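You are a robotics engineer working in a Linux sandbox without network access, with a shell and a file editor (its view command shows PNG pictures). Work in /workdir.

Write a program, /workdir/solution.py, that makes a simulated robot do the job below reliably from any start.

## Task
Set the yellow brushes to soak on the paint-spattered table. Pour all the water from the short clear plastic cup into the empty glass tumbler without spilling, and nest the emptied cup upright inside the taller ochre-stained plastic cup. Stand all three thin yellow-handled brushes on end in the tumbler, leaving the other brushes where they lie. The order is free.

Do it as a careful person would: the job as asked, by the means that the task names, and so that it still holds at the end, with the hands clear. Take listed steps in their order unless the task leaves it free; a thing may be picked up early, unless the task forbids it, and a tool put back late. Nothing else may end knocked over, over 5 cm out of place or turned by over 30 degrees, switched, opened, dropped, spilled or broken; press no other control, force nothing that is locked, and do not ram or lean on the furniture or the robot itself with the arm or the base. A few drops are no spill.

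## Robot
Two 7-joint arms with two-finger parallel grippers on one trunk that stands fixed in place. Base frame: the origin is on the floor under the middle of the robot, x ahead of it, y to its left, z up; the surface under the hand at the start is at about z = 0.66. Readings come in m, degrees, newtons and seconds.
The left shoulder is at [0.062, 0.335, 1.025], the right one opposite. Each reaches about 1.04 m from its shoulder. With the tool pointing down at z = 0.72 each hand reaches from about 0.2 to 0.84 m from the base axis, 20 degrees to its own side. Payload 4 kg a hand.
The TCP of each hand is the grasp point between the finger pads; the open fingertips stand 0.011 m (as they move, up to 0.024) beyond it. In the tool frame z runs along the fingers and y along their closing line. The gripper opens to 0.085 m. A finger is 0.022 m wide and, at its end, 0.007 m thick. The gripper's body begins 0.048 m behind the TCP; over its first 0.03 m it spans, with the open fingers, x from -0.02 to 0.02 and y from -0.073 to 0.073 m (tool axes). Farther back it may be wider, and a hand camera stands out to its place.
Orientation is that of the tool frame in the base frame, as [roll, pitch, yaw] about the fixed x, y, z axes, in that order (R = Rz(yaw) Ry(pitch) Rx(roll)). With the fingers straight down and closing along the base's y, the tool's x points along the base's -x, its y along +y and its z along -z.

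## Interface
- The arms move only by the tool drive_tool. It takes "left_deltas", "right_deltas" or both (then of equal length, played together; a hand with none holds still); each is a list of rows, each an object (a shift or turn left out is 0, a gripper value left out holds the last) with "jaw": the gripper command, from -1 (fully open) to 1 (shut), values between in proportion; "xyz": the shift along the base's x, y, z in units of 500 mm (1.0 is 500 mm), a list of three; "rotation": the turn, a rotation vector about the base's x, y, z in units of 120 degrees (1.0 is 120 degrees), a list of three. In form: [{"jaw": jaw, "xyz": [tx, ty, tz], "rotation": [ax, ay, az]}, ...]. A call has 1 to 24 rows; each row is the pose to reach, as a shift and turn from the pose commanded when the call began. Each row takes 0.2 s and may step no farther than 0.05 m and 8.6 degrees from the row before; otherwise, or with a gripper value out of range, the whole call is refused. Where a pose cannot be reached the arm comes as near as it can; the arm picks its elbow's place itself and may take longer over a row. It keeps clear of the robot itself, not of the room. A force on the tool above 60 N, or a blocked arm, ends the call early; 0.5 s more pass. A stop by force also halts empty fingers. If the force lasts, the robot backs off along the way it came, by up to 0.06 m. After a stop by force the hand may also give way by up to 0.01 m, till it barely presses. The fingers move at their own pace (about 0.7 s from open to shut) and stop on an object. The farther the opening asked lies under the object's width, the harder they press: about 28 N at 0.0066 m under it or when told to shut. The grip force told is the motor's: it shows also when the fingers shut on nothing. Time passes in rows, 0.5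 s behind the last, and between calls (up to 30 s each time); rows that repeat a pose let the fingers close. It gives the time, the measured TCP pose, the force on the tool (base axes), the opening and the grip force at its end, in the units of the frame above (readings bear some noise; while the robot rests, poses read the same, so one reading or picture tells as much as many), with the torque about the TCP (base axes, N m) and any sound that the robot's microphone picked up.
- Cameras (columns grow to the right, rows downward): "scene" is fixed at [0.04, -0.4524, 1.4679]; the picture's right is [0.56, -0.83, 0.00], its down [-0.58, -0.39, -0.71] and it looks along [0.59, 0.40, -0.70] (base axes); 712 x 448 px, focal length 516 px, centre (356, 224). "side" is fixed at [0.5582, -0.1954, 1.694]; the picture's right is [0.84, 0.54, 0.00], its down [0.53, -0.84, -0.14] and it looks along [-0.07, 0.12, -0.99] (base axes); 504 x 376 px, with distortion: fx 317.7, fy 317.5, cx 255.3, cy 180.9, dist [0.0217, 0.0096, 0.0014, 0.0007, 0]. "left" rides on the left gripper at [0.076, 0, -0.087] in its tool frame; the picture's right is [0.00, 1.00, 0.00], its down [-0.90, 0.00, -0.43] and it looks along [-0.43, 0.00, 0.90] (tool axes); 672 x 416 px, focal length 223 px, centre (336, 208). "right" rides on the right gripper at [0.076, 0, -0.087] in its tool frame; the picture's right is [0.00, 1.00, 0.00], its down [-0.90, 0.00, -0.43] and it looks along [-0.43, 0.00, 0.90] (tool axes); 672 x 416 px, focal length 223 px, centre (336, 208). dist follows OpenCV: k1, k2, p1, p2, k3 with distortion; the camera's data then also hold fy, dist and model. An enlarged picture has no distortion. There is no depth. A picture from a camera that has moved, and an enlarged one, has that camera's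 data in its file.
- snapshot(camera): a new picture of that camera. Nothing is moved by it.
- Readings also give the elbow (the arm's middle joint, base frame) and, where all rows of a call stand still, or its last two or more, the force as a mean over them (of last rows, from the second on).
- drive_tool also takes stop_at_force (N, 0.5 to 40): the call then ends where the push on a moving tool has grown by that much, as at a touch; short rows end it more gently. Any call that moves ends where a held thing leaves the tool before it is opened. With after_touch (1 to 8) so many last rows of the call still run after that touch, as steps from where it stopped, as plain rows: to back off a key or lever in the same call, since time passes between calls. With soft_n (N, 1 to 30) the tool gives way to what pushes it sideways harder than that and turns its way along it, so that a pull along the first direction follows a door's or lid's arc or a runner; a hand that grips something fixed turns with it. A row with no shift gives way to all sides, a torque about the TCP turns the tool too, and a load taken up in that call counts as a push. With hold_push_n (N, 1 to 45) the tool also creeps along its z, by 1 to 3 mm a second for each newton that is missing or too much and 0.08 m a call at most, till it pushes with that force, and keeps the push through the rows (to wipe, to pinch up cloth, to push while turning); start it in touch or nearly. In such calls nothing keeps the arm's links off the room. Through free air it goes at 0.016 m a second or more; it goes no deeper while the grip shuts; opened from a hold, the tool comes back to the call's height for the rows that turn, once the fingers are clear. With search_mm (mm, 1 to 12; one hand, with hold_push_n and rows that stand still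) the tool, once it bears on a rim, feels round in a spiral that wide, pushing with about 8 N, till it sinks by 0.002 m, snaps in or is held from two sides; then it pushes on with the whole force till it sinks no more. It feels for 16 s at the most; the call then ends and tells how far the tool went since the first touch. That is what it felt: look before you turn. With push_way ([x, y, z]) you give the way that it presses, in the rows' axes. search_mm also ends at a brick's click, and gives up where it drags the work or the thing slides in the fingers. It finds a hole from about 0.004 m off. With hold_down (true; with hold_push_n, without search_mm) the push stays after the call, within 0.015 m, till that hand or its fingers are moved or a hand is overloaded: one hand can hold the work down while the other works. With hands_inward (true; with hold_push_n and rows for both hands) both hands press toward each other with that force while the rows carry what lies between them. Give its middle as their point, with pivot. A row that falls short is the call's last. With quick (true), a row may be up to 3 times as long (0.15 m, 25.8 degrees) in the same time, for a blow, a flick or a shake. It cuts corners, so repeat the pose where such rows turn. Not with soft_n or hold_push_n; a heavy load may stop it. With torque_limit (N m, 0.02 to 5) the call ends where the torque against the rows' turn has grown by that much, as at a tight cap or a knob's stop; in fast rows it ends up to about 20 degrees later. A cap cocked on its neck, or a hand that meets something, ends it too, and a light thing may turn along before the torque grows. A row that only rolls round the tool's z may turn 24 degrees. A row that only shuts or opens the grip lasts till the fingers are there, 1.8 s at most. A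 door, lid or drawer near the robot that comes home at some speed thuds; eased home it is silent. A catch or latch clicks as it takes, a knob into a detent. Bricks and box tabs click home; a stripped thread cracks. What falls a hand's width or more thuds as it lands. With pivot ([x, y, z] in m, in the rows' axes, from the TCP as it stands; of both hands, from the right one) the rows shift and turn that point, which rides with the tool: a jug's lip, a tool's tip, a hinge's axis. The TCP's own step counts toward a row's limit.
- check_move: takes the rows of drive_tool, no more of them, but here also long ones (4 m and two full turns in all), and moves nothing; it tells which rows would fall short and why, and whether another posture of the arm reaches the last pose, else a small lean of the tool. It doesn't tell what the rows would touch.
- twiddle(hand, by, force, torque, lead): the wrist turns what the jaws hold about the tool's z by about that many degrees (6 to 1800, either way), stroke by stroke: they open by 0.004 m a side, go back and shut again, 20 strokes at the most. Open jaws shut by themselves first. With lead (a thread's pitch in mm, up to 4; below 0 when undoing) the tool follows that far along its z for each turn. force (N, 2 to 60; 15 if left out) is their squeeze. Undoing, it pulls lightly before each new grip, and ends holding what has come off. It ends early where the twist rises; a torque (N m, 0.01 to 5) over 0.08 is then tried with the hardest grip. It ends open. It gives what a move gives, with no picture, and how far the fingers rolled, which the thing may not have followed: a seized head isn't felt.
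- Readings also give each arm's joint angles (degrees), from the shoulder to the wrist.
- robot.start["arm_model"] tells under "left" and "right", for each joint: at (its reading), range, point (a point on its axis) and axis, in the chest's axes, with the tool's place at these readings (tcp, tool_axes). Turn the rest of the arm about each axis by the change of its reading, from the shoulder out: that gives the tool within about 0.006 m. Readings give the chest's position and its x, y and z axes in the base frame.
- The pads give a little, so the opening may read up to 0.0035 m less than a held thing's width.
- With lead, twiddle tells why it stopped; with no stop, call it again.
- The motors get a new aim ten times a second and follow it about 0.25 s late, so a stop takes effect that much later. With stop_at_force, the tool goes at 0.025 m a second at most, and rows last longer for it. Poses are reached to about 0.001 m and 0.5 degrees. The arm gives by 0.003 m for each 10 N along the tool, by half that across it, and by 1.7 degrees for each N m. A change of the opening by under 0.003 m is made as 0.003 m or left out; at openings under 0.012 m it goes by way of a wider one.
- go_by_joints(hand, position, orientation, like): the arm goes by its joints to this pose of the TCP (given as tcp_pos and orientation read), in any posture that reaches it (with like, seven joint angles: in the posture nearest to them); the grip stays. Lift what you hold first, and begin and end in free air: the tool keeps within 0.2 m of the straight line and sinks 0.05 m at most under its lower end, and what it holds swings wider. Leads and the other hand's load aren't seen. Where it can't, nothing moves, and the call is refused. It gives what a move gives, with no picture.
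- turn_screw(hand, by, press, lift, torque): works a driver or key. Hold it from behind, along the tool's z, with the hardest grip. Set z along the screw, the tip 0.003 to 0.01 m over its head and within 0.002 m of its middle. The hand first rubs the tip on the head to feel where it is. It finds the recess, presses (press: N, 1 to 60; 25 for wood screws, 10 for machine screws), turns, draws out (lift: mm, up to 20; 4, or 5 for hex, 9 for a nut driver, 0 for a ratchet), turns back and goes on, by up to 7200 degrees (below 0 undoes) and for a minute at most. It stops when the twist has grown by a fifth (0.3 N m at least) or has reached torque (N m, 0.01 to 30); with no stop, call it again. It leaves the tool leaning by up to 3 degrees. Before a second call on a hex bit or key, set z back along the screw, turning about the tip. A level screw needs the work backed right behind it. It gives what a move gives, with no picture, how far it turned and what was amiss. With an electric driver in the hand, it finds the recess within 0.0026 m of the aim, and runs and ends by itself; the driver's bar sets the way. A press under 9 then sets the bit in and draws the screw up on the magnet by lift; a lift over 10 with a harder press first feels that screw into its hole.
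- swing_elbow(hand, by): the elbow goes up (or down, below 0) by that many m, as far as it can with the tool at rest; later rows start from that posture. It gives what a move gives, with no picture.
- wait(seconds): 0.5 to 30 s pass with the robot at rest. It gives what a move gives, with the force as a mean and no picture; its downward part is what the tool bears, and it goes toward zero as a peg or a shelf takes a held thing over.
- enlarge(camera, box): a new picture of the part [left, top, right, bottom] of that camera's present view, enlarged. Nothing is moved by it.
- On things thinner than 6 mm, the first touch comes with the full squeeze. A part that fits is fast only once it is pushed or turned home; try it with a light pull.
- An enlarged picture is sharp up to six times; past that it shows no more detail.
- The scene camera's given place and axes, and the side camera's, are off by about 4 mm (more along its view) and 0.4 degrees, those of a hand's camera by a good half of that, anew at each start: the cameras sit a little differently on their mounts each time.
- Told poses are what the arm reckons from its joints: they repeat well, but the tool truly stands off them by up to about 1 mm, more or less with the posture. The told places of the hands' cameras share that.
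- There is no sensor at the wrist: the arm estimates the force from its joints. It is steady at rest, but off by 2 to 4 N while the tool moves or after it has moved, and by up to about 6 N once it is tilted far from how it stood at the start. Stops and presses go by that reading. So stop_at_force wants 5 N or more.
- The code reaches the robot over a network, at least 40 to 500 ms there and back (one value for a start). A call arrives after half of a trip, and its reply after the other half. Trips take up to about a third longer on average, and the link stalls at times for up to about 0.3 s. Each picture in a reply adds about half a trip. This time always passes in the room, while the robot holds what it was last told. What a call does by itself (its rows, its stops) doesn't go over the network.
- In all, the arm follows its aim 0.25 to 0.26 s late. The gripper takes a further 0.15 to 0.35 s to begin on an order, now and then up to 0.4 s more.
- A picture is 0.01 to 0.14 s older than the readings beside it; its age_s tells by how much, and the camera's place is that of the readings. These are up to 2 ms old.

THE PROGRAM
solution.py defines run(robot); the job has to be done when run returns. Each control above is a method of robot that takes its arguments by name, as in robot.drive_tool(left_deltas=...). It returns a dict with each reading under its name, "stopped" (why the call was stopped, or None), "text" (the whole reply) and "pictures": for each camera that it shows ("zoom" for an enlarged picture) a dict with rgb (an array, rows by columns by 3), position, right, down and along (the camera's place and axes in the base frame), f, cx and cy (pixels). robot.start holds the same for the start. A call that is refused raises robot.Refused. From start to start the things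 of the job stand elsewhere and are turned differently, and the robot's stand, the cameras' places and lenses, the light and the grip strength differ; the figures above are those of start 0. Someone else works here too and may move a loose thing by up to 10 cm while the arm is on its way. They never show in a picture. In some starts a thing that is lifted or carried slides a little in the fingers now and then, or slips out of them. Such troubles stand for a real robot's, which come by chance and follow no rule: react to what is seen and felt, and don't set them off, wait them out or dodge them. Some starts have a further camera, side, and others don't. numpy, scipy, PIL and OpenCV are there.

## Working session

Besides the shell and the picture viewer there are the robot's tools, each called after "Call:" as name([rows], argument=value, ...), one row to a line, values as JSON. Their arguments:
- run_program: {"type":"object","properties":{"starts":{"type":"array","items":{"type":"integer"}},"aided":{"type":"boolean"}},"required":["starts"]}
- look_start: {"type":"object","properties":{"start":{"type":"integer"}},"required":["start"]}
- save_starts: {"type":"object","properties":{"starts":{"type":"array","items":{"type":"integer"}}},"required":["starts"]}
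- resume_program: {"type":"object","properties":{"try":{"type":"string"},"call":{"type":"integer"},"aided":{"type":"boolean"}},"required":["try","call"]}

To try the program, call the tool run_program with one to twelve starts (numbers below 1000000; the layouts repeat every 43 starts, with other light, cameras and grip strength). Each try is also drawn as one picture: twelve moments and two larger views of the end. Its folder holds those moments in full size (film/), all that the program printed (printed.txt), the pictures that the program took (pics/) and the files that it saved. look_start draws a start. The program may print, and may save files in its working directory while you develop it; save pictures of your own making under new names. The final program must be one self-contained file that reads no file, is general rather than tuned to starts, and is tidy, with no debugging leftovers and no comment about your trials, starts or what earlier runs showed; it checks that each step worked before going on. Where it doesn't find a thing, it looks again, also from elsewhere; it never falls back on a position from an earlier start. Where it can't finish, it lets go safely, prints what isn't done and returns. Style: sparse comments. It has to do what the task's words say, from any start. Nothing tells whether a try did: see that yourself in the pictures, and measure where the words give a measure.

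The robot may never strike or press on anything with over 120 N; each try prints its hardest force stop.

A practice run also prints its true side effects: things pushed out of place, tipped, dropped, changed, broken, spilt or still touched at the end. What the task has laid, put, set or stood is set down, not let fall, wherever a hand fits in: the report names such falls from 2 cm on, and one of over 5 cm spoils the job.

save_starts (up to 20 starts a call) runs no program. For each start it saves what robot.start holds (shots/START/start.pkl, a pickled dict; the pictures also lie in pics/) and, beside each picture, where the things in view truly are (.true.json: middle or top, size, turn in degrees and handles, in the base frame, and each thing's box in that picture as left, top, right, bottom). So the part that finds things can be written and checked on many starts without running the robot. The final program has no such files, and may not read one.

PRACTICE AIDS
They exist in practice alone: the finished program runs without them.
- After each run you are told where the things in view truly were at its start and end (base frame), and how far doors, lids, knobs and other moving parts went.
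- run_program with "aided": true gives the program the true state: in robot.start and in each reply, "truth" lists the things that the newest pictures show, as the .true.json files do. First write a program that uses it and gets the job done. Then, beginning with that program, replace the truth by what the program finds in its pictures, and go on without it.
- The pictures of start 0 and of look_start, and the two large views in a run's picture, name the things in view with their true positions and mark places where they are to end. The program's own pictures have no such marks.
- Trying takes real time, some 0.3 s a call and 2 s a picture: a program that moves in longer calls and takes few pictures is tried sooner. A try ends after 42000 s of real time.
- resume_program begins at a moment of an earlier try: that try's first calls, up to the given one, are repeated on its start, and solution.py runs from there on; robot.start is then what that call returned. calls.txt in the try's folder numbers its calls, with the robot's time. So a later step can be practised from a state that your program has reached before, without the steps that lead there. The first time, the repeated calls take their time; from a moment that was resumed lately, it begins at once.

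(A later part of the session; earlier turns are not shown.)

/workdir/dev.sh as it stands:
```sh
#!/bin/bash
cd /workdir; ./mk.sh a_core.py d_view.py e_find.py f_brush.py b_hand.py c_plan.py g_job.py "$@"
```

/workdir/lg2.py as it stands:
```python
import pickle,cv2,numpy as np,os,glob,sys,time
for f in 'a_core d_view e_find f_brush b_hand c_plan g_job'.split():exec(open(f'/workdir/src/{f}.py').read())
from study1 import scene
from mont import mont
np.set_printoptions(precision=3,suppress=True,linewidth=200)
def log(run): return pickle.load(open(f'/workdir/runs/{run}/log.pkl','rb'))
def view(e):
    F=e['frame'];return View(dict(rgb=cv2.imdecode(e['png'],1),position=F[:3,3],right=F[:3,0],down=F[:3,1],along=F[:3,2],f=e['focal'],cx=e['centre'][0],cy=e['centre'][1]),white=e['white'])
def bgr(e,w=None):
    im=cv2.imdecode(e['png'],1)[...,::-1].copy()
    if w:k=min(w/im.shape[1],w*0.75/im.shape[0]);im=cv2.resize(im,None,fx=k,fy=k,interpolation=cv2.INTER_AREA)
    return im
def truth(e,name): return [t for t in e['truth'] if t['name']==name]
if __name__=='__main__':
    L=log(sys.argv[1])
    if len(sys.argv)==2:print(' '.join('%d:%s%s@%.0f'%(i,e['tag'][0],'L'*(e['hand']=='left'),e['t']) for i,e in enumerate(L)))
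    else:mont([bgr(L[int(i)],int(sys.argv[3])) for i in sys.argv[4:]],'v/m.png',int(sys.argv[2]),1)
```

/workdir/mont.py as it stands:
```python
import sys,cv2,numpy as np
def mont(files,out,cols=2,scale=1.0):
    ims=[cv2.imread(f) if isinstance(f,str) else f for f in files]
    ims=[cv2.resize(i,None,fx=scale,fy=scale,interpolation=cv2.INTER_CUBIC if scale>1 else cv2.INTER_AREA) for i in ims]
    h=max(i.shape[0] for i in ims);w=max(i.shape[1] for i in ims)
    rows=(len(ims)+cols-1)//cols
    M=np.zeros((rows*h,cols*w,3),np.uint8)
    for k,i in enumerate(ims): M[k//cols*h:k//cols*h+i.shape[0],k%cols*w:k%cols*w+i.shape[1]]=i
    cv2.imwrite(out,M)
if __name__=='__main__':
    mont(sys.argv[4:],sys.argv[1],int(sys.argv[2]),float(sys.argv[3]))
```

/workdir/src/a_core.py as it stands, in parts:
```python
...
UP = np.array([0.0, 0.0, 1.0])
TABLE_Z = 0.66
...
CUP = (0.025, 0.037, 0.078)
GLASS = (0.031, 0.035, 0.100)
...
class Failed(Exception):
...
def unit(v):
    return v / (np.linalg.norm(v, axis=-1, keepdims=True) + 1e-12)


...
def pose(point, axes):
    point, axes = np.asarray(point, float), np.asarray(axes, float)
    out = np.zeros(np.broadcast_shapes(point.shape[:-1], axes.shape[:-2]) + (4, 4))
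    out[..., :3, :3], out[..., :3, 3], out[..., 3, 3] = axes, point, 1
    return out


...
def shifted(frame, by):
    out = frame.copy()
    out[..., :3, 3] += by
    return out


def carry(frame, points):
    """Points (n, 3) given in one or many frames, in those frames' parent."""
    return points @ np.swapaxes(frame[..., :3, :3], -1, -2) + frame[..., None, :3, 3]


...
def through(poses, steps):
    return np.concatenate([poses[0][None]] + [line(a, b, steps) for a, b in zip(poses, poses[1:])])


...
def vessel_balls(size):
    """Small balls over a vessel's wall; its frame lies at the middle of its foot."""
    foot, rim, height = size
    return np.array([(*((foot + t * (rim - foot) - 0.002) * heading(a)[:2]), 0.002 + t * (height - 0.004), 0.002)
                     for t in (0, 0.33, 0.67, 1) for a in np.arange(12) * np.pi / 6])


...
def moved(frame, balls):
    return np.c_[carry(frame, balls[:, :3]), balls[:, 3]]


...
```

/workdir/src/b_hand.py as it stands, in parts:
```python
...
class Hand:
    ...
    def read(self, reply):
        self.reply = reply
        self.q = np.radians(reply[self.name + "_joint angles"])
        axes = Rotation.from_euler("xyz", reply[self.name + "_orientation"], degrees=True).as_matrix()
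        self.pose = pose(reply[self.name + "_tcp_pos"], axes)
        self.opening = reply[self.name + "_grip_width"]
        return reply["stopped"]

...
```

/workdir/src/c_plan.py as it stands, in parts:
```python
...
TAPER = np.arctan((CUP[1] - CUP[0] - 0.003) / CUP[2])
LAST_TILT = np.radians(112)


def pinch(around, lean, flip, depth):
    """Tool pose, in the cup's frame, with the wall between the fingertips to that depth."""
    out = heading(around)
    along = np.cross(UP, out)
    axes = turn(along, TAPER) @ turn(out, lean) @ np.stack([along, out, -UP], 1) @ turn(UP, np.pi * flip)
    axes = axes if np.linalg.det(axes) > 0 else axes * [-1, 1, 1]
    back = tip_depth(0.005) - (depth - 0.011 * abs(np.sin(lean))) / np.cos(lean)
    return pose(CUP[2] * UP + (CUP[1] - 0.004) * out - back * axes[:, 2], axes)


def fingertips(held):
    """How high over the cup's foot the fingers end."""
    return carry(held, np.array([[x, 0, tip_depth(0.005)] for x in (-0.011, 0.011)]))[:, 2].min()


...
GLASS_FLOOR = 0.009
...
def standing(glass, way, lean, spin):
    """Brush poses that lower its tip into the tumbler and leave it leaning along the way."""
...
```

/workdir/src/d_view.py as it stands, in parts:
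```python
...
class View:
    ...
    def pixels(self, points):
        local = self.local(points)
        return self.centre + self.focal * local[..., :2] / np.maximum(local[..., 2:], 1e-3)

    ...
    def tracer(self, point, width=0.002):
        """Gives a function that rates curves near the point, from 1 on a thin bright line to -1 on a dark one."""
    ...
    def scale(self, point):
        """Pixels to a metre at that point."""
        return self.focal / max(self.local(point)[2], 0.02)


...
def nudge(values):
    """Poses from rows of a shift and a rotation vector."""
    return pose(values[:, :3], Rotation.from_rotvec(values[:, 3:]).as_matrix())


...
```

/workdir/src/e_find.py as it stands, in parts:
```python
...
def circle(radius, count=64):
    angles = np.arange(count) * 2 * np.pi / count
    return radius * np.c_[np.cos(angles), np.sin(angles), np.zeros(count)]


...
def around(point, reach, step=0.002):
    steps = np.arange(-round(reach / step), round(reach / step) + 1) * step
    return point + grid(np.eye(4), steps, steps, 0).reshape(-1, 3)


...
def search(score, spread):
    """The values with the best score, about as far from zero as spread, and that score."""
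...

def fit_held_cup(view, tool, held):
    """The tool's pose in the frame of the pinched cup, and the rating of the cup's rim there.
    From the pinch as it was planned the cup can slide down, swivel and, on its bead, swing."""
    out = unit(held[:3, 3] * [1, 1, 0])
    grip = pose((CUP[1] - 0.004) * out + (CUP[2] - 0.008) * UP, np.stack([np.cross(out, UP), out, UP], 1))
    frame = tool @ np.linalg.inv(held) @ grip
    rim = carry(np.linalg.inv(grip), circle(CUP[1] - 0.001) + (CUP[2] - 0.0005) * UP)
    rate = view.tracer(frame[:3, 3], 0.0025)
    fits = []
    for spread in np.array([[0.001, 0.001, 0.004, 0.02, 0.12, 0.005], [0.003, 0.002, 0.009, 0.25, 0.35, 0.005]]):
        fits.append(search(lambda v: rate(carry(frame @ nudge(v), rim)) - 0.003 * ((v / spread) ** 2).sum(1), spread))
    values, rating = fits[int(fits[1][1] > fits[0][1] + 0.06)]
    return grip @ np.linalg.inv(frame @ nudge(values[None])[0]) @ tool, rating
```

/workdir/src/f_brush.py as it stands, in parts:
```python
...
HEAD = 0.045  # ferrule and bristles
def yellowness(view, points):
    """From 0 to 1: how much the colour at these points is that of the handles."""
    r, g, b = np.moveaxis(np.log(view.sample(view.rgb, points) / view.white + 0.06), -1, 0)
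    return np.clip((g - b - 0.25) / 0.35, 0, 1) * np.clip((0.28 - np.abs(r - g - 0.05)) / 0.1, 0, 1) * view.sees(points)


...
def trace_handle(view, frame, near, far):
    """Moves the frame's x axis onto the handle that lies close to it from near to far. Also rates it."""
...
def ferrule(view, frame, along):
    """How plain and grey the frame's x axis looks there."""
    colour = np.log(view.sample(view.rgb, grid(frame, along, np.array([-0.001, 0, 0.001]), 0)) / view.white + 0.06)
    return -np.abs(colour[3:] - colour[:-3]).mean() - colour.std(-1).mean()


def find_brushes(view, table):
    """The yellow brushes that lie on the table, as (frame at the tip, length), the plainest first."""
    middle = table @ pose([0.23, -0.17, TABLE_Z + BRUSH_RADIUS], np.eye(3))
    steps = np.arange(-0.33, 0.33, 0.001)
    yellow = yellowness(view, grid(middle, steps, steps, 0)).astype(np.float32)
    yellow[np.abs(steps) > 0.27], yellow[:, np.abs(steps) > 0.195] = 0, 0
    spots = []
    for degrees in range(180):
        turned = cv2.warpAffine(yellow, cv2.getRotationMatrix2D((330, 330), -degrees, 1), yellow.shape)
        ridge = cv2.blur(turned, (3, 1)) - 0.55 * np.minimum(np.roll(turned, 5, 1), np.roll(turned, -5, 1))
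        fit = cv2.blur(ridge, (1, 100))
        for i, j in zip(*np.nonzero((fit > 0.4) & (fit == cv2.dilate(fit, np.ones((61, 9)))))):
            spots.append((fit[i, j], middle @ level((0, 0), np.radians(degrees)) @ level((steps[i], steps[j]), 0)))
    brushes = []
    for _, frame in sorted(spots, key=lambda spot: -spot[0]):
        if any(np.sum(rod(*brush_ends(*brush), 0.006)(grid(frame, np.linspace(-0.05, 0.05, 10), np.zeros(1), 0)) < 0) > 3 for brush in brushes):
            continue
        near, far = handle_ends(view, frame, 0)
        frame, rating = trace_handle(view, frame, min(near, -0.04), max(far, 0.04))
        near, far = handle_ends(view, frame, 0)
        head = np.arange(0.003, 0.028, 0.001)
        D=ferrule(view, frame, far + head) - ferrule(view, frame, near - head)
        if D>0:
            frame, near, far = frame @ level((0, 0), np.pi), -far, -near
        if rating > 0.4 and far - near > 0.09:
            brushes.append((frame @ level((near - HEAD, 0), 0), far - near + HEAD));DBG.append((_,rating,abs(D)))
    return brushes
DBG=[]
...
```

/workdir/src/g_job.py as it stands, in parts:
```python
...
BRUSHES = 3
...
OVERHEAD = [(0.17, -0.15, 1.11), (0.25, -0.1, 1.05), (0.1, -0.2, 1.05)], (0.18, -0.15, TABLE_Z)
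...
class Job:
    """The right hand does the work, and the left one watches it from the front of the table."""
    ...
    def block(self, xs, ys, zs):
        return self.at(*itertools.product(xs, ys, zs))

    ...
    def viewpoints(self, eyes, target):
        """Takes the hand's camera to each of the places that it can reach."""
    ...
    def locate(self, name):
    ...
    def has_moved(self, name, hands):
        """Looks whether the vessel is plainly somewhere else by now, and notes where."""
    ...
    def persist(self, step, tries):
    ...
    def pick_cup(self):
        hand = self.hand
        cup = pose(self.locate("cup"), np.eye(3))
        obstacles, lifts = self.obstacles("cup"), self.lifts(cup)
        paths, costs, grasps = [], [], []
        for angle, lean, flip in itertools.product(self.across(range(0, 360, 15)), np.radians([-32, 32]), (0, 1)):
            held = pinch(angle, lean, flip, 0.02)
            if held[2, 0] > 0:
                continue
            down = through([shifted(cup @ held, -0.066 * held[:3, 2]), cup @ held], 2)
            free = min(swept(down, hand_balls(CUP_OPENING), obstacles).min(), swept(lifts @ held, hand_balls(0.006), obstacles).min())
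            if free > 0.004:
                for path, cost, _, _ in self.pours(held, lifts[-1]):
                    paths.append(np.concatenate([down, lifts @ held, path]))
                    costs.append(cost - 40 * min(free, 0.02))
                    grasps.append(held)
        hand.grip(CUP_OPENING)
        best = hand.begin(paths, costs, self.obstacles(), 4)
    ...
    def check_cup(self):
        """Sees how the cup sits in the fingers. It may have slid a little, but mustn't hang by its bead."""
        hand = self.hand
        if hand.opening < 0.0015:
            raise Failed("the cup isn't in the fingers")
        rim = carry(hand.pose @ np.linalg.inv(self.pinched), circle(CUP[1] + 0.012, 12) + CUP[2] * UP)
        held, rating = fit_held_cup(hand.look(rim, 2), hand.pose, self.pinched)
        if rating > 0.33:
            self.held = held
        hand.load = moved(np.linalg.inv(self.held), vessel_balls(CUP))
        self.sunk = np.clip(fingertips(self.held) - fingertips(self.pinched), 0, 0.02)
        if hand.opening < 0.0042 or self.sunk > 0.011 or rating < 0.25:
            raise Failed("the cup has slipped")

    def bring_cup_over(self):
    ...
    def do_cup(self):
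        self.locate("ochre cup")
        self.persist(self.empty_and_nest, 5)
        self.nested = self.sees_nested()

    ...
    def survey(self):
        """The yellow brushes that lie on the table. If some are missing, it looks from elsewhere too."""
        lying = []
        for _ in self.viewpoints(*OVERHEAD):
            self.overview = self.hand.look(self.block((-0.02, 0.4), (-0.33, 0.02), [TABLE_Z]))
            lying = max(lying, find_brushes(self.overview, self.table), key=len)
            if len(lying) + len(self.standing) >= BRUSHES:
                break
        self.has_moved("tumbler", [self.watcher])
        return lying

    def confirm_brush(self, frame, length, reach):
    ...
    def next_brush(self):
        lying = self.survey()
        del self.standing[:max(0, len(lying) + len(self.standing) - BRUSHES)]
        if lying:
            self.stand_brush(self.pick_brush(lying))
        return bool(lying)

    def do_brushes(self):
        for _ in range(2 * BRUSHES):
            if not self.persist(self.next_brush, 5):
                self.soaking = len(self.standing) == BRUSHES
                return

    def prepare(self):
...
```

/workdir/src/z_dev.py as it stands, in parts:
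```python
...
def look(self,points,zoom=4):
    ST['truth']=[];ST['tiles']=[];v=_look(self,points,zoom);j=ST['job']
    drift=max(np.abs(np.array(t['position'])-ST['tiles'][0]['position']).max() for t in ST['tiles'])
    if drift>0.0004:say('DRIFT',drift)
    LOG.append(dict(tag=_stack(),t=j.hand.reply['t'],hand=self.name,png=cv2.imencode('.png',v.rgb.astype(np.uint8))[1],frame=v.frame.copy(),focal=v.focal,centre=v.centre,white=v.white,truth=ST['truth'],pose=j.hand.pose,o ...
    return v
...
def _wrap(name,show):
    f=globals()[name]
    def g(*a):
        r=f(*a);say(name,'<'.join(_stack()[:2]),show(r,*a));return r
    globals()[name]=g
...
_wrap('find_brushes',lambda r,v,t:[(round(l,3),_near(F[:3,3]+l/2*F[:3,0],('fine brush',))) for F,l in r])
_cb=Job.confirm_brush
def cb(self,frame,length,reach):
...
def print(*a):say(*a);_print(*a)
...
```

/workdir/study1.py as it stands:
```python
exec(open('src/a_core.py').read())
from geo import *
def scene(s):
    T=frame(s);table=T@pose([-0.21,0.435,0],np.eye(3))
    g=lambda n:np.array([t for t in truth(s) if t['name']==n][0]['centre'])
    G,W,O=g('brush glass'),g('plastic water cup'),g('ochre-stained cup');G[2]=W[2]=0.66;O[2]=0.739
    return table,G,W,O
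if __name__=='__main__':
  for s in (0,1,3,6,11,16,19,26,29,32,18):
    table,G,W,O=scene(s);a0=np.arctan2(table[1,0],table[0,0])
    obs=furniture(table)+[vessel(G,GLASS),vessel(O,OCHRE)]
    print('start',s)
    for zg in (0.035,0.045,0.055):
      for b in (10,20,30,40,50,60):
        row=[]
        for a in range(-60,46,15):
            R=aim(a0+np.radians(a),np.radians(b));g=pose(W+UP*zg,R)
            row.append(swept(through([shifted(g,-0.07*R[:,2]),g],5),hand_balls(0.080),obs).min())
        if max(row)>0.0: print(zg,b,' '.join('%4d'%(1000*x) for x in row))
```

```bash
cd /workdir && python3 - <<'E'
import re
def sub(f,*pairs):
    s=open('src/'+f).read()
    for a,b in zip(pairs[::2],pairs[1::2]):
        assert a in s,(f,a[:60])
        s=s.replace(a,b)
    open('src/'+f,'w').write(s)
s=open('src/e_find.py').read()
s=s[:s.index("def fit_held_cup")]+'''def fit_held_cup(view, tool, held):
    """The tool's pose in the frame of the pinched cup, and the rating of the cup's rim there.
    From the pinch as it was planned the cup can slide down and swivel."""
    out = unit(held[:3, 3] * [1, 1, 0])
    grip = pose((CUP[1] - 0.004) * out + (CUP[2] - 0.008) * UP, np.stack([np.cross(out, UP), out, UP], 1))
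    frame = tool @ np.linalg.inv(held) @ shifted(grip, -0.004 * UP)
    rim = carry(np.linalg.inv(grip), circle(CUP[1] - 0.001) + (CUP[2] - 0.0005) * UP)
    rate = view.tracer(frame[:3, 3], 0.0025)
    spread = np.array([0.0012, 0.001, 0.007, 0.025, 0.12, 0.005])
    values, rating = search(lambda v: rate(carry(frame @ nudge(v), rim)) - 0.003 * ((v / spread) ** 2).sum(1), spread)
    return grip @ np.linalg.inv(frame @ nudge(values[None])[0]) @ tool, rating
'''
open('src/e_find.py','w').write(s)
sub('c_plan.py',"def pinch(around, lean, flip, depth):","def pinch(around, lean, flip):","with the wall between the fingertips to that depth.","with the wall deep between the fingers.","(depth - 0.011 * abs(np.sin(lean)))","(PINCH_DEPTH - 0.011 * abs(np.sin(lean)))","LAST_TILT =","PINCH_DEPTH = 0.031\nLAST_TILT =")
sub('g_job.py',"pinch(angle, lean, flip, 0.02)","pinch(angle, lean, flip)",
"down = through([shifted(cup @ held, -0.066 * held[:3, 2]), cup @ held], 2)","down = np.array([shifted(cup @ held, -back * held[:3, 2]) for back in (0.08, 0.046, 0)])",
'''        if rating > 0.33:
            self.held = held
        hand.load = moved(np.linalg.inv(self.held), vessel_balls(CUP))
        self.sunk = np.clip(fingertips(self.held) - fingertips(self.pinched), 0, 0.02)
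        if hand.opening < 0.0042 or self.sunk > 0.011 or rating < 0.25:
            raise Failed("the cup has slipped")
''','''        if rating > 0.33:
            self.held = held
        hand.load = moved(np.linalg.inv(self.held), vessel_balls(CUP))
        self.sunk = max(0, fingertips(self.held) - fingertips(self.pinched)) if hand.opening > 0.0042 else PINCH_DEPTH - 0.005
        if self.sunk > (0.019 if self.poured else 0.013) or rating < 0.22:
            raise Failed("the cup has slipped")
''',
'''        self.locate("ochre cup")
        self.persist''','''        self.persist''',
'''        self.locate("cup")
        self.locate("tumbler")
''','''        for name in ("ochre cup", "cup", "tumbler"):
            self.locate(name)
''',
'''        """The yellow brushes that lie on the table. If some are missing, it looks from elsewhere too."""
        lying = []
        for _ in self.viewpoints(*OVERHEAD):
            self.overview = self.hand.look(self.block((-0.02, 0.4), (-0.33, 0.02), [TABLE_Z]))
            lying = max(lying, find_brushes(self.overview, self.table), key=len)
            if len(lying) + len(self.standing) >= BRUSHES:
                break
        self.has_moved("tumbler", [self.watcher])
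        return lying
''','''        """The yellow brushes that two views show lying on the table. Notes when all stand in the tumbler."""
        views = []
        for _ in self.viewpoints(*OVERHEAD):
            self.has_moved("tumbler", [self.watcher])
            tumbler = self.places["tumbler"]
            span = np.vstack([self.block((-0.02, 0.4), (-0.33, 0.02), [TABLE_Z]), tumbler + circle(0.06, 8) + 0.16 * UP])
            views += [self.watcher.look(span), self.hand.look(span)]
            lying = [(frame, length) for frame, length in find_brushes(views[-1], self.table)
                     if any(trace_handle(view, frame, HEAD, length)[1] > 0.45 for view in views[:-1])]
            self.soaking = not lying and count_standing(views[-2:], tumbler) >= BRUSHES
            if lying or self.soaking:
                return lying
        return []
''',
'''        del self.standing[:max(0, len(lying) + len(self.standing) - BRUSHES)]
''','',
'''            if not self.persist(self.next_brush, 5):
                self.soaking = len(self.standing) == BRUSHES
                return
''','''            if not self.persist(self.next_brush, 5):
                break
''')
s=open('src/f_brush.py').read()
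s=s.replace('''        D=ferrule(view, frame, far + head) - ferrule(view, frame, near - head)
        if D>0:
''','''        if ferrule(view, frame, far + head) > ferrule(view, frame, near - head):
''').replace(";DBG.append((_,rating,abs(D)))","").replace("DBG=[]\n","\n")
s=s.replace("if rating > 0.4 and far - near > 0.09:","if rating > 0.5 and 0.09 < far - near < 0.26:")
s+='''

def count_standing(views, tumbler):
    """How many handles, in all the views, rise from the tumbler's floor and lean on its rim."""
    tips = around(tumbler + GLASS_FLOOR * UP, 0.028, 0.007)
    tips = tips[np.linalg.norm(tips - tumbler, axis=1) < 0.031]
    rests = tumbler + GLASS[2] * UP + np.vstack([circle(radius, 120) for radius in (0.021, 0.025, 0.029)])
    handles = tips[:, None, None] + unit(rests - tips[:, None])[:, :, None] * np.linspace(0.11, 0.16, 16)[:, None]
    handles = handles.reshape(-1, 16, 3)
    ratings = np.min([yellowness(view, handles).mean(1) for view in views], axis=0)
    count = 0
    while ratings.max() > 0.55:
        ratings[np.linalg.norm(handles - handles[np.argmax(ratings)], axis=-1).mean(1) < 0.007] = 0
        count += 1
    return count
'''
open('src/f_brush.py','w').write(s)
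sub('z_dev.py',"_cb=Job.confirm_brush","_wrap('count_standing',lambda r,v,t:r)\n_cb=Job.confirm_brush")
E
./dev.sh z_dev.py; cat > t15.py <<'E'
from lg2 import *
L=log('012_start3')
for i in(48,53,58,63):
    v,w=view(L[i]),view(L[i+1]);print([(round(l,3),round(trace_handle(w,F,HEAD,l)[1],2)) for F,l in find_brushes(v,L[i]['table'])],count_standing([v,w],L[i]['places']['tumbler']))
for i,e in enumerate(L):
    if e['tag'][0]=='check_cup':
        if e['tag'][1]=='pick_cup' and L[i-1]['tag'][0]!='check_cup':h0=e['held']
        h,q=fit_held_cup(view(e),e['pose'],h0);t=truth(e,'plastic water cup')[0];print('%.2f/%.1f'%(q,1000*np.linalg.norm(carry(e['pose']@np.linalg.inv(h),0.039*UP[None])[0]-t['centre'])),end=' ')
E
python3 t15.py
```

```text
[(np.float64(0.191), np.float32(0.93)), (np.float64(0.167), np.float32(0.95)), (np.float64(0.258), np.float32(0.7))] 0
[(np.float64(0.191), np.float32(0.93)), (np.float64(0.167), np.float32(0.94)), (np.float64(0.288), np.float32(0.04))] 1
[(np.float64(0.226), np.float32(0.02)), (np.float64(0.166), np.float32(0.94)), (np.float64(0.3), np.float32(0.04)), (np.float64(0.147), np.float32(0.07))] 5
[(np.float64(0.292), np.float32(0.04)), (np.float64(0.23), np.float32(0.03)), (np.float64(0.186), np.float32(0.05))] 9
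0.53/2.4 0.56/1.6 0.49/1.2 0.47/0.4 0.47/1.4 0.50/2.6 0.46/1.7 0.52/2.0 0.56/1.6 0.53/1.0 0.56/0.8 0.55/1.7 0.53/1.8 0.55/2.3 0.38/3.8 0.46/3.7 0.47/4.6 
```

```bash
cd /workdir && cat > ed.py <<'E'
def sub(f,*pairs):
    s=open('/workdir/src/'+f).read()
    for a,b in zip(pairs[::2],pairs[1::2]):
        assert a in s,(f,a[:80])
        s=s.replace(a,b)
    open('/workdir/src/'+f,'w').write(s)
E
python3 - <<'E'
from ed import sub
sub('f_brush.py','''    count = 0
    while ratings.max() > 0.55:
        ratings[np.linalg.norm(handles - handles[np.argmax(ratings)], axis=-1).mean(1) < 0.007] = 0
        count += 1
    return count
''','''    handles = handles[np.argsort(-ratings)[:np.sum(ratings > 0.55)]]
    counts = []
    for view in views:
        lines = view.pixels(handles) / view.scale(tumbler + 0.14 * UP)
        counts.append(0)
        while len(lines):
            x, y = unit(lines[0, -1] - lines[0, 0])
            lines = lines[np.abs((lines - lines[0, 0]) @ [y, -x]).mean(1) > 0.0045]
            counts[-1] += 1
    return max(counts)
''')
E
./dev.sh z_dev.py; python3 t15.py | head -4 | awk '{print $NF}'
```

```text
0
1
2
3
```

Call:
run_program(starts=[8,21], aided=true)

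```text
start 8: the program ran to its end; ended at 311 s after 212 calls; force stops 0; side effects: none; picture: runs/015_start8/film.png
truly, at the start (base frame, m): plastic water cup middle [0.627, -0.088, 0.699], turned 139.0 degrees; brush glass middle [0.53, -0.033, 0.71], turned 73.0 degrees; ochre-stained cup middle [0.675, -0.315, 0.796], turned -135.0 degrees; fine brush middle [0.368, -0.085, 0.663], turned -135.0 degrees; fine brush middle [0.407, -0.138, 0.663], turned -135.0 degrees; fine brush middle [0.496, -0.18, 0.663], turned 90.0 degrees; waterfall panel middle [0.536, -0.487, 1.274], turned -135.0 degrees; pale lily slat middle [0.636, 0.296, 0.981], turned -45.0 degrees; grape slat middle [0.699, 0.233, 0.98], turned -45.0 degrees; square-headed lily slat middle [0.576, 0.356, 0.982], turned -45.0 degrees; oval painted panel middle [0.798, -0.223, 1.15], turned -135.0 degrees; dark green pot lid middle [0.512, -0.402, 0.736], turned -137.0 degrees; red ochre pot lid middle [0.554, -0.36, 0.736], turned -134.0 degrees; fine brush middle [0.591, -0.347, 0.742], turned 50.0 degrees; coppered lily slat middle [0.518, 0.413, 0.979], turned -45.0 degrees; violet pot lid middle [0.596, -0.318, 0.736], turned -136.0 degrees
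truly, at the end (base frame, m): plastic water cup middle [0.676, -0.314, 0.809], turned 91.0 degrees; brush glass middle [0.53, -0.033, 0.71], turned 73.0 degrees; ochre-stained cup middle [0.675, -0.315, 0.796], turned -135.0 degrees; fine brush middle [0.559, -0.003, 0.782], turned -132.0 degrees; fine brush middle [0.542, -0.055, 0.754], turned 138.0 degrees; fine brush middle [0.522, -0.052, 0.744], turned 98.0 degrees; fine brush middle [0.709, -0.181, 0.849], turned 32.0 degrees; picture card middle [0.747, -0.155, 0.845], turned -135.0 degrees; square-headed lily slat middle [0.576, 0.356, 0.982], turned -45.0 degrees; pale lily slat middle [0.636, 0.296, 0.981], turned -45.0 degrees; coppered lily slat middle [0.518, 0.413, 0.979], turned -45.0 degrees; oval painted panel middle [0.798, -0.223, 1.15], turned -135.0 degrees; wicker basket middle [0.745, -0.163, 0.792], turned -133.0 degrees; grape slat middle [0.699, 0.233, 0.98], turned -45.0 degrees; green earth pot lid middle [0.638, -0.275, 0.736], turned -133.0 degrees; fine brush middle [0.801, -0.2, 0.849], turned 44.0 degrees
Trying again: a brush isn't where it was
Done: pouring the water
Done: nesting the cup
Done: standing the brushes

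start 21: the program ran to its end; ended at 351 s after 209 calls; force stops 0; side effects: none; picture: runs/015_start21/film.png
truly, at the start (base frame, m): plastic water cup middle [0.63, 0.25, 0.699], turned -90.0 degrees; brush glass middle [0.52, 0.27, 0.71], turned -90.0 degrees; ochre-stained cup middle [0.8, 0.155, 0.796], turned -90.0 degrees; fine brush middle [0.425, 0.063, 0.663], turned 75.0 degrees; fine brush middle [0.485, 0.09, 0.663], turned -90.0 degrees; fine brush middle [0.547, 0.137, 0.663], turned 72.0 degrees; grape slat middle [0.429, 0.559, 0.98], turned 0.0 degrees; pale lily slat middle [0.341, 0.559, 0.981], turned 0.0 degrees; square-headed lily slat middle [0.256, 0.559, 0.982], turned 0.0 degrees; coppered lily slat middle [0.174, 0.559, 0.979], turned 0.0 degrees; water lily slat middle [0.095, 0.559, 0.979], turned 0.0 degrees; oval painted panel middle [0.822, 0.306, 1.15], turned -90.0 degrees; fine brush middle [0.73, 0.273, 0.849], turned 77.0 degrees
truly, at the end (base frame, m): plastic water cup middle [0.799, 0.155, 0.8], turned -91.0 degrees; brush glass middle [0.52, 0.27, 0.71], turned -90.0 degrees; ochre-stained cup middle [0.799, 0.155, 0.796], turned -91.0 degrees; fine brush middle [0.52, 0.313, 0.782], turned 89.0 degrees; fine brush middle [0.521, 0.289, 0.757], turned -108.0 degrees; fine brush middle [0.499, 0.27, 0.745], turned -34.0 degrees; coppered lily slat middle [0.174, 0.559, 0.979], turned 0.0 degrees; water lily slat middle [0.095, 0.559, 0.979], turned 0.0 degrees; square-headed lily slat middle [0.256, 0.559, 0.982], turned 0.0 degrees; laurel slat middle [0.018, 0.558, 0.976], turned 0.0 degrees; fine brush middle [0.73, 0.273, 0.849], turned 77.0 degrees; pale lily slat middle [0.341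, 0.559, 0.981], turned 0.0 degrees; violet pot lid middle [0.746, 0.097, 0.736], turned -91.0 degrees; red ochre pot lid middle [0.746, 0.037, 0.736], turned -89.0 degrees; green earth pot lid middle [0.746, 0.156, 0.736], turned -88.0 degrees; fine brush middle [0.659, 0.077, 0.662], turned 94.0 degrees
Done: pouring the water
Done: nesting the cup
Done: standing the brushes
```

```bash
cd /workdir && cat > sm.py <<'E'
import sys,re,glob,collections,numpy as np
for d in sorted(glob.glob('runs/%s_*'%sys.argv[1]),key=lambda d:int(d.split('start')[1])):
    T=open(d+'/say.txt').read().replace('np.float32','').split('\n');q=collections.defaultdict(list);ex=[];mv=[]
    for i,l in enumerate(T):
        m=re.search(r'best_place (\w+)<(\w+) n(\d+) q([-\d.]+) err ([\d.]+)',l)
        if m:
            k=m[1][:4]+'<'+m[2][:5]
            if m[1]=='has_moved':
                if int(m[3])>100:
                    m0=re.search(r'q([-\d.]+)',T[i-1]);mv.append(float(m[4])-float(m0[1]));continue
            q[k].append((float(m[4]),float(m[5])))
        m=re.search(r'fit_held_cup .* q([-\d.]+) w([\d.]+) sunk ([-\d.]+) err ([\d.]+)',l)
        if m:q['held'].append((float(m[1]),float(m[4])));q['sunk'].append((float(m[2])*1000,float(m[3])))
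        if re.search('Trying|Stopped|Not done|REFUSED|STOP|DRIFT|Error|False',l):ex.append(l[:110])
    print(d[5:],' '.join('%s %.2f/%.0f'%(k,min(a for a,b in v),max([b for a,b in v if b<900]+[-1])) for k,v in q.items()),'mv %.2f'%max(mv+[0]),'cnt',re.findall(r'count_standing \S+ (\d+)',' '.join(T)))
    for l in ex:print('     ',l)
E
python3 sm.py 015; grep -h "find_brushes\|begin" runs/015_start21/say.txt | cut -c1-130
```

```text
015_start8 loca<prepa 0.60/1 loca<pick_ 0.60/1 pick<empty 0.56/1 has_<pick_ 1.08/1 held 0.34/6 sunk 8.70/0 has_<bring 1.01/1 has_<nest 0.57/3 sees<do_cu 0.64/2 has_<surve 0.94/1 has_<stand 0.94/1 mv 0.00 cnt ['4']
      46 DRIFT 0.0005999999999999894
      143 confirm 0.259 0.164 False
      145 Trying again: a brush isn't where it was
015_start21 loca<prepa 0.48/1 loca<pick_ 0.48/1 pick<empty 0.50/1 has_<pick_ 1.17/1 held 0.28/14 sunk 8.00/18 has_<bring 0.95/1 has_<nest 0.46/5 sees<do_cu 0.64/3 has_<surve 0.76/1 has_<stand 0.80/1 mv 0.00 cnt ['0', '0', '3']
16 begin left ['post_watcher'] 172 cost 3.60 (min 3.60) [-168, 70, -169, 126, 3, 76, -45] 1.8s
30 begin right ['viewpoints'] 12 cost 0.00 (min 0.00) [51, 34, 23, 94, -62, 42, -60] 0.1s
35 begin right ['viewpoints'] 12 cost 0.00 (min 0.00) [56, 34, 19, 66, -11, 76, -8] 0.0s
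54 begin right ['viewpoints'] 12 cost 0.00 (min 0.00) [51, 40, 20, 71, -3, 42, 6] 0.0s
60 begin right ['viewpoints'] 12 cost 0.00 (min 0.00) [48, 33, 18, 94, -58, 40, -63] 0.0s
63 begin right ['viewpoints'] 12 cost 0.00 (min 0.00) [48, 33, 18, 94, -58, 40, -63] 0.0s
65 begin right ['viewpoints'] 12 cost 0.00 (min 0.00) [48, 33, 18, 94, -58, 40, -63] 0.0s
77 begin right ['pick_cup'] 12 cost -0.25 (min -0.41) [47, 62, -17, 63, -123, -45, -92] 0.6s
130 begin right ['nest'] 14 cost -1.56 (min -1.56) [32, 53, -36, 90, -63, -62, -128] 1.0s
153 begin right ['viewpoints'] 12 cost 0.00 (min 0.00) [28, 59, -61, 55, -104, -76, 85] 0.0s
156 begin right ['viewpoints'] 12 cost 0.00 (min 0.00) [25, 54, -73, 57, -124, -95, 101] 0.0s
156 find_brushes survey<next_brush [((0.192), 0.7), ((0.168), 0.2), ((0.258), 44.7)]
163 begin right ['pick_brush'] 32 cost -38.27 (min -38.27) [13, 73, -75, 87, -108, -76, 159] 0.1s
180 begin right ['stand_brush'] 58 cost -1.33 (min -1.50) [6, 71, -61, 81, -62, 16, 131] 0.8s
195 begin right ['viewpoints'] 12 cost 0.00 (min 0.00) [19, 46, -62, 65, -138, -85, 137] 0.5s
195 find_brushes survey<next_brush [((0.191), 0.7), ((0.167), 0.6), ((0.237), 32.9)]
218 begin right ['pick_brush'] 14 cost -28.45 (min -28.60) [34, 63, -31, 61, -149, -64, -154] 0.1s
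243 begin right ['stand_brush'] 33 cost -1.15 (min -1.15) [27, 56, -34, 101, 6, -44, 25] 0.7s
261 begin right ['viewpoints'] 12 cost 0.00 (min 0.00) [25, 37, -32, 65, 18, 76, 6] 0.1s
261 find_brushes survey<next_brush [((0.167), 0.6)]
287 begin right ['pick_brush'] 6 cost -25.00 (min -25.00) [46, 60, 11, 60, -11, 61, -143] 0.1s
315 begin right ['stand_brush'] 19 cost -0.18 (min -0.18) [17, 66, -30, 75, -77, 47, 139] 2.1s
329 begin right ['viewpoints'] 12 cost 0.00 (min 0.00) [23, 41, -31, 57, 16, 81, 41] 0.1s
329 find_brushes survey<next_brush []
336 begin right ['viewpoints'] 12 cost 0.00 (min 0.00) [40, 47, -25, 53, 27, 85, 35] 0.0s
336 find_brushes survey<next_brush []
348 begin right ['viewpoints'] 12 cost 0.00 (min 0.00) [24, 46, -36, 59, 17, 76, -81] 0.1s
348 find_brushes survey<next_brush [((0.229), 118.2), ((0.27), 86.0)]
```

View /workdir/runs/015_start21/film.png

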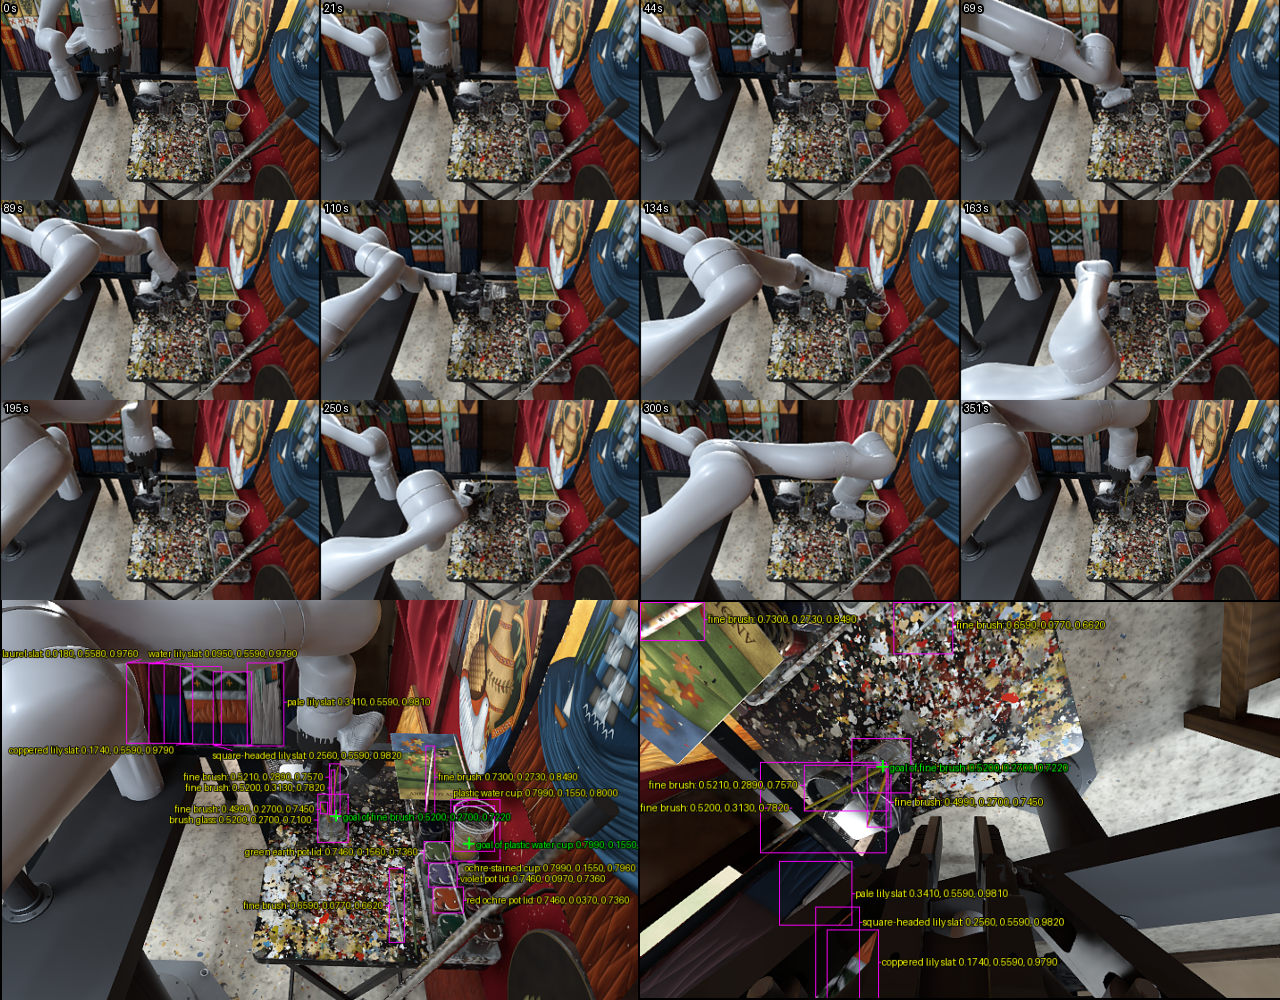

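```bash
cd /workdir && grep -h fit_held runs/015_start21/say.txt runs/015_start8/say.txt | cut -d' ' -f1,3- | sed 's/check_cup<//' | paste - - - ; cat > t14.py <<'E'
from lg2 import *
L=log('015_start21');ims=[]
I=[i for i,e in enumerate(L) if e['tag'][0]=='check_cup'];S=[i for i,e in enumerate(L) if e['tag'][0]=='survey']
for i in [I[k] for k in(0,5,7,9,10,11)]:
    e=L[i];v=view(e);h,q=fit_held_cup(v,e['pose'],L[I[0]]['held']);im=bgr(e)
    for p in v.pixels(carry(e['pose']@np.linalg.inv(h),circle(0.036,30)+0.0775*UP)):cv2.circle(im,tuple(p.astype(int)),3,(0,255,0),-1)
    ims.append(cv2.resize(im,None,fx=0.52,fy=0.52,interpolation=cv2.INTER_AREA))
ims+=[bgr(L[i],350) for i in S[:2]+S[-6:-2]]
mont(ims,'v/m.png',4,1)
E
python3 t14.py
```

```text
84 pick_cup q0.34 w0.0084 sunk 0.6 err 1.4	86 pick_cup q0.36 w0.0084 sunk -2.7 err 5.4	89 pick_cup q0.51 w0.0084 sunk -3.9 err 14.5
94 bring_cup_over q0.31 w0.0084 sunk -3.0 err 7.9	99 pour q0.32 w0.0084 sunk 18.4 err 12.2	102 pour q0.28 w0.0084 sunk -2.9 err 7.1
106 pour q0.32 w0.0084 sunk 0.1 err 7.6	110 pour q0.36 w0.0080 sunk -0.2 err 9.3	118 nest q0.32 w0.0080 sunk 1.1 err 7.8
130 nest q0.31 w0.0080 sunk -2.9 err 7.8	134 nest q0.31 w0.0080 sunk -2.4 err 7.3	136 nest q0.34 w0.0080 sunk -2.0 err 3.6
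71 pick_cup q0.38 w0.0087 sunk 0.1 err 1.0	73 pick_cup q0.43 w0.0087 sunk -0.8 err 5.4	76 pick_cup q0.44 w0.0087 sunk -0.1 err 5.6
80 bring_cup_over q0.46 w0.0087 sunk -0.6 err 2.8	84 pour q0.42 w0.0087 sunk -0.5 err 2.9	87 pour q0.44 w0.0087 sunk -0.3 err 4.1
91 pour q0.51 w0.0087 sunk -0.3 err 2.9	94 pour q0.46 w0.0087 sunk -0.3 err 2.5	101 nest q0.46 w0.0087 sunk -0.3 err 3.0
112 nest q0.34 w0.0087 sunk -0.8 err 5.6	115 nest q0.39 w0.0087 sunk -0.4 err 4.1	117 nest q0.42 w0.0087 sunk -0.5 err 5.1
```

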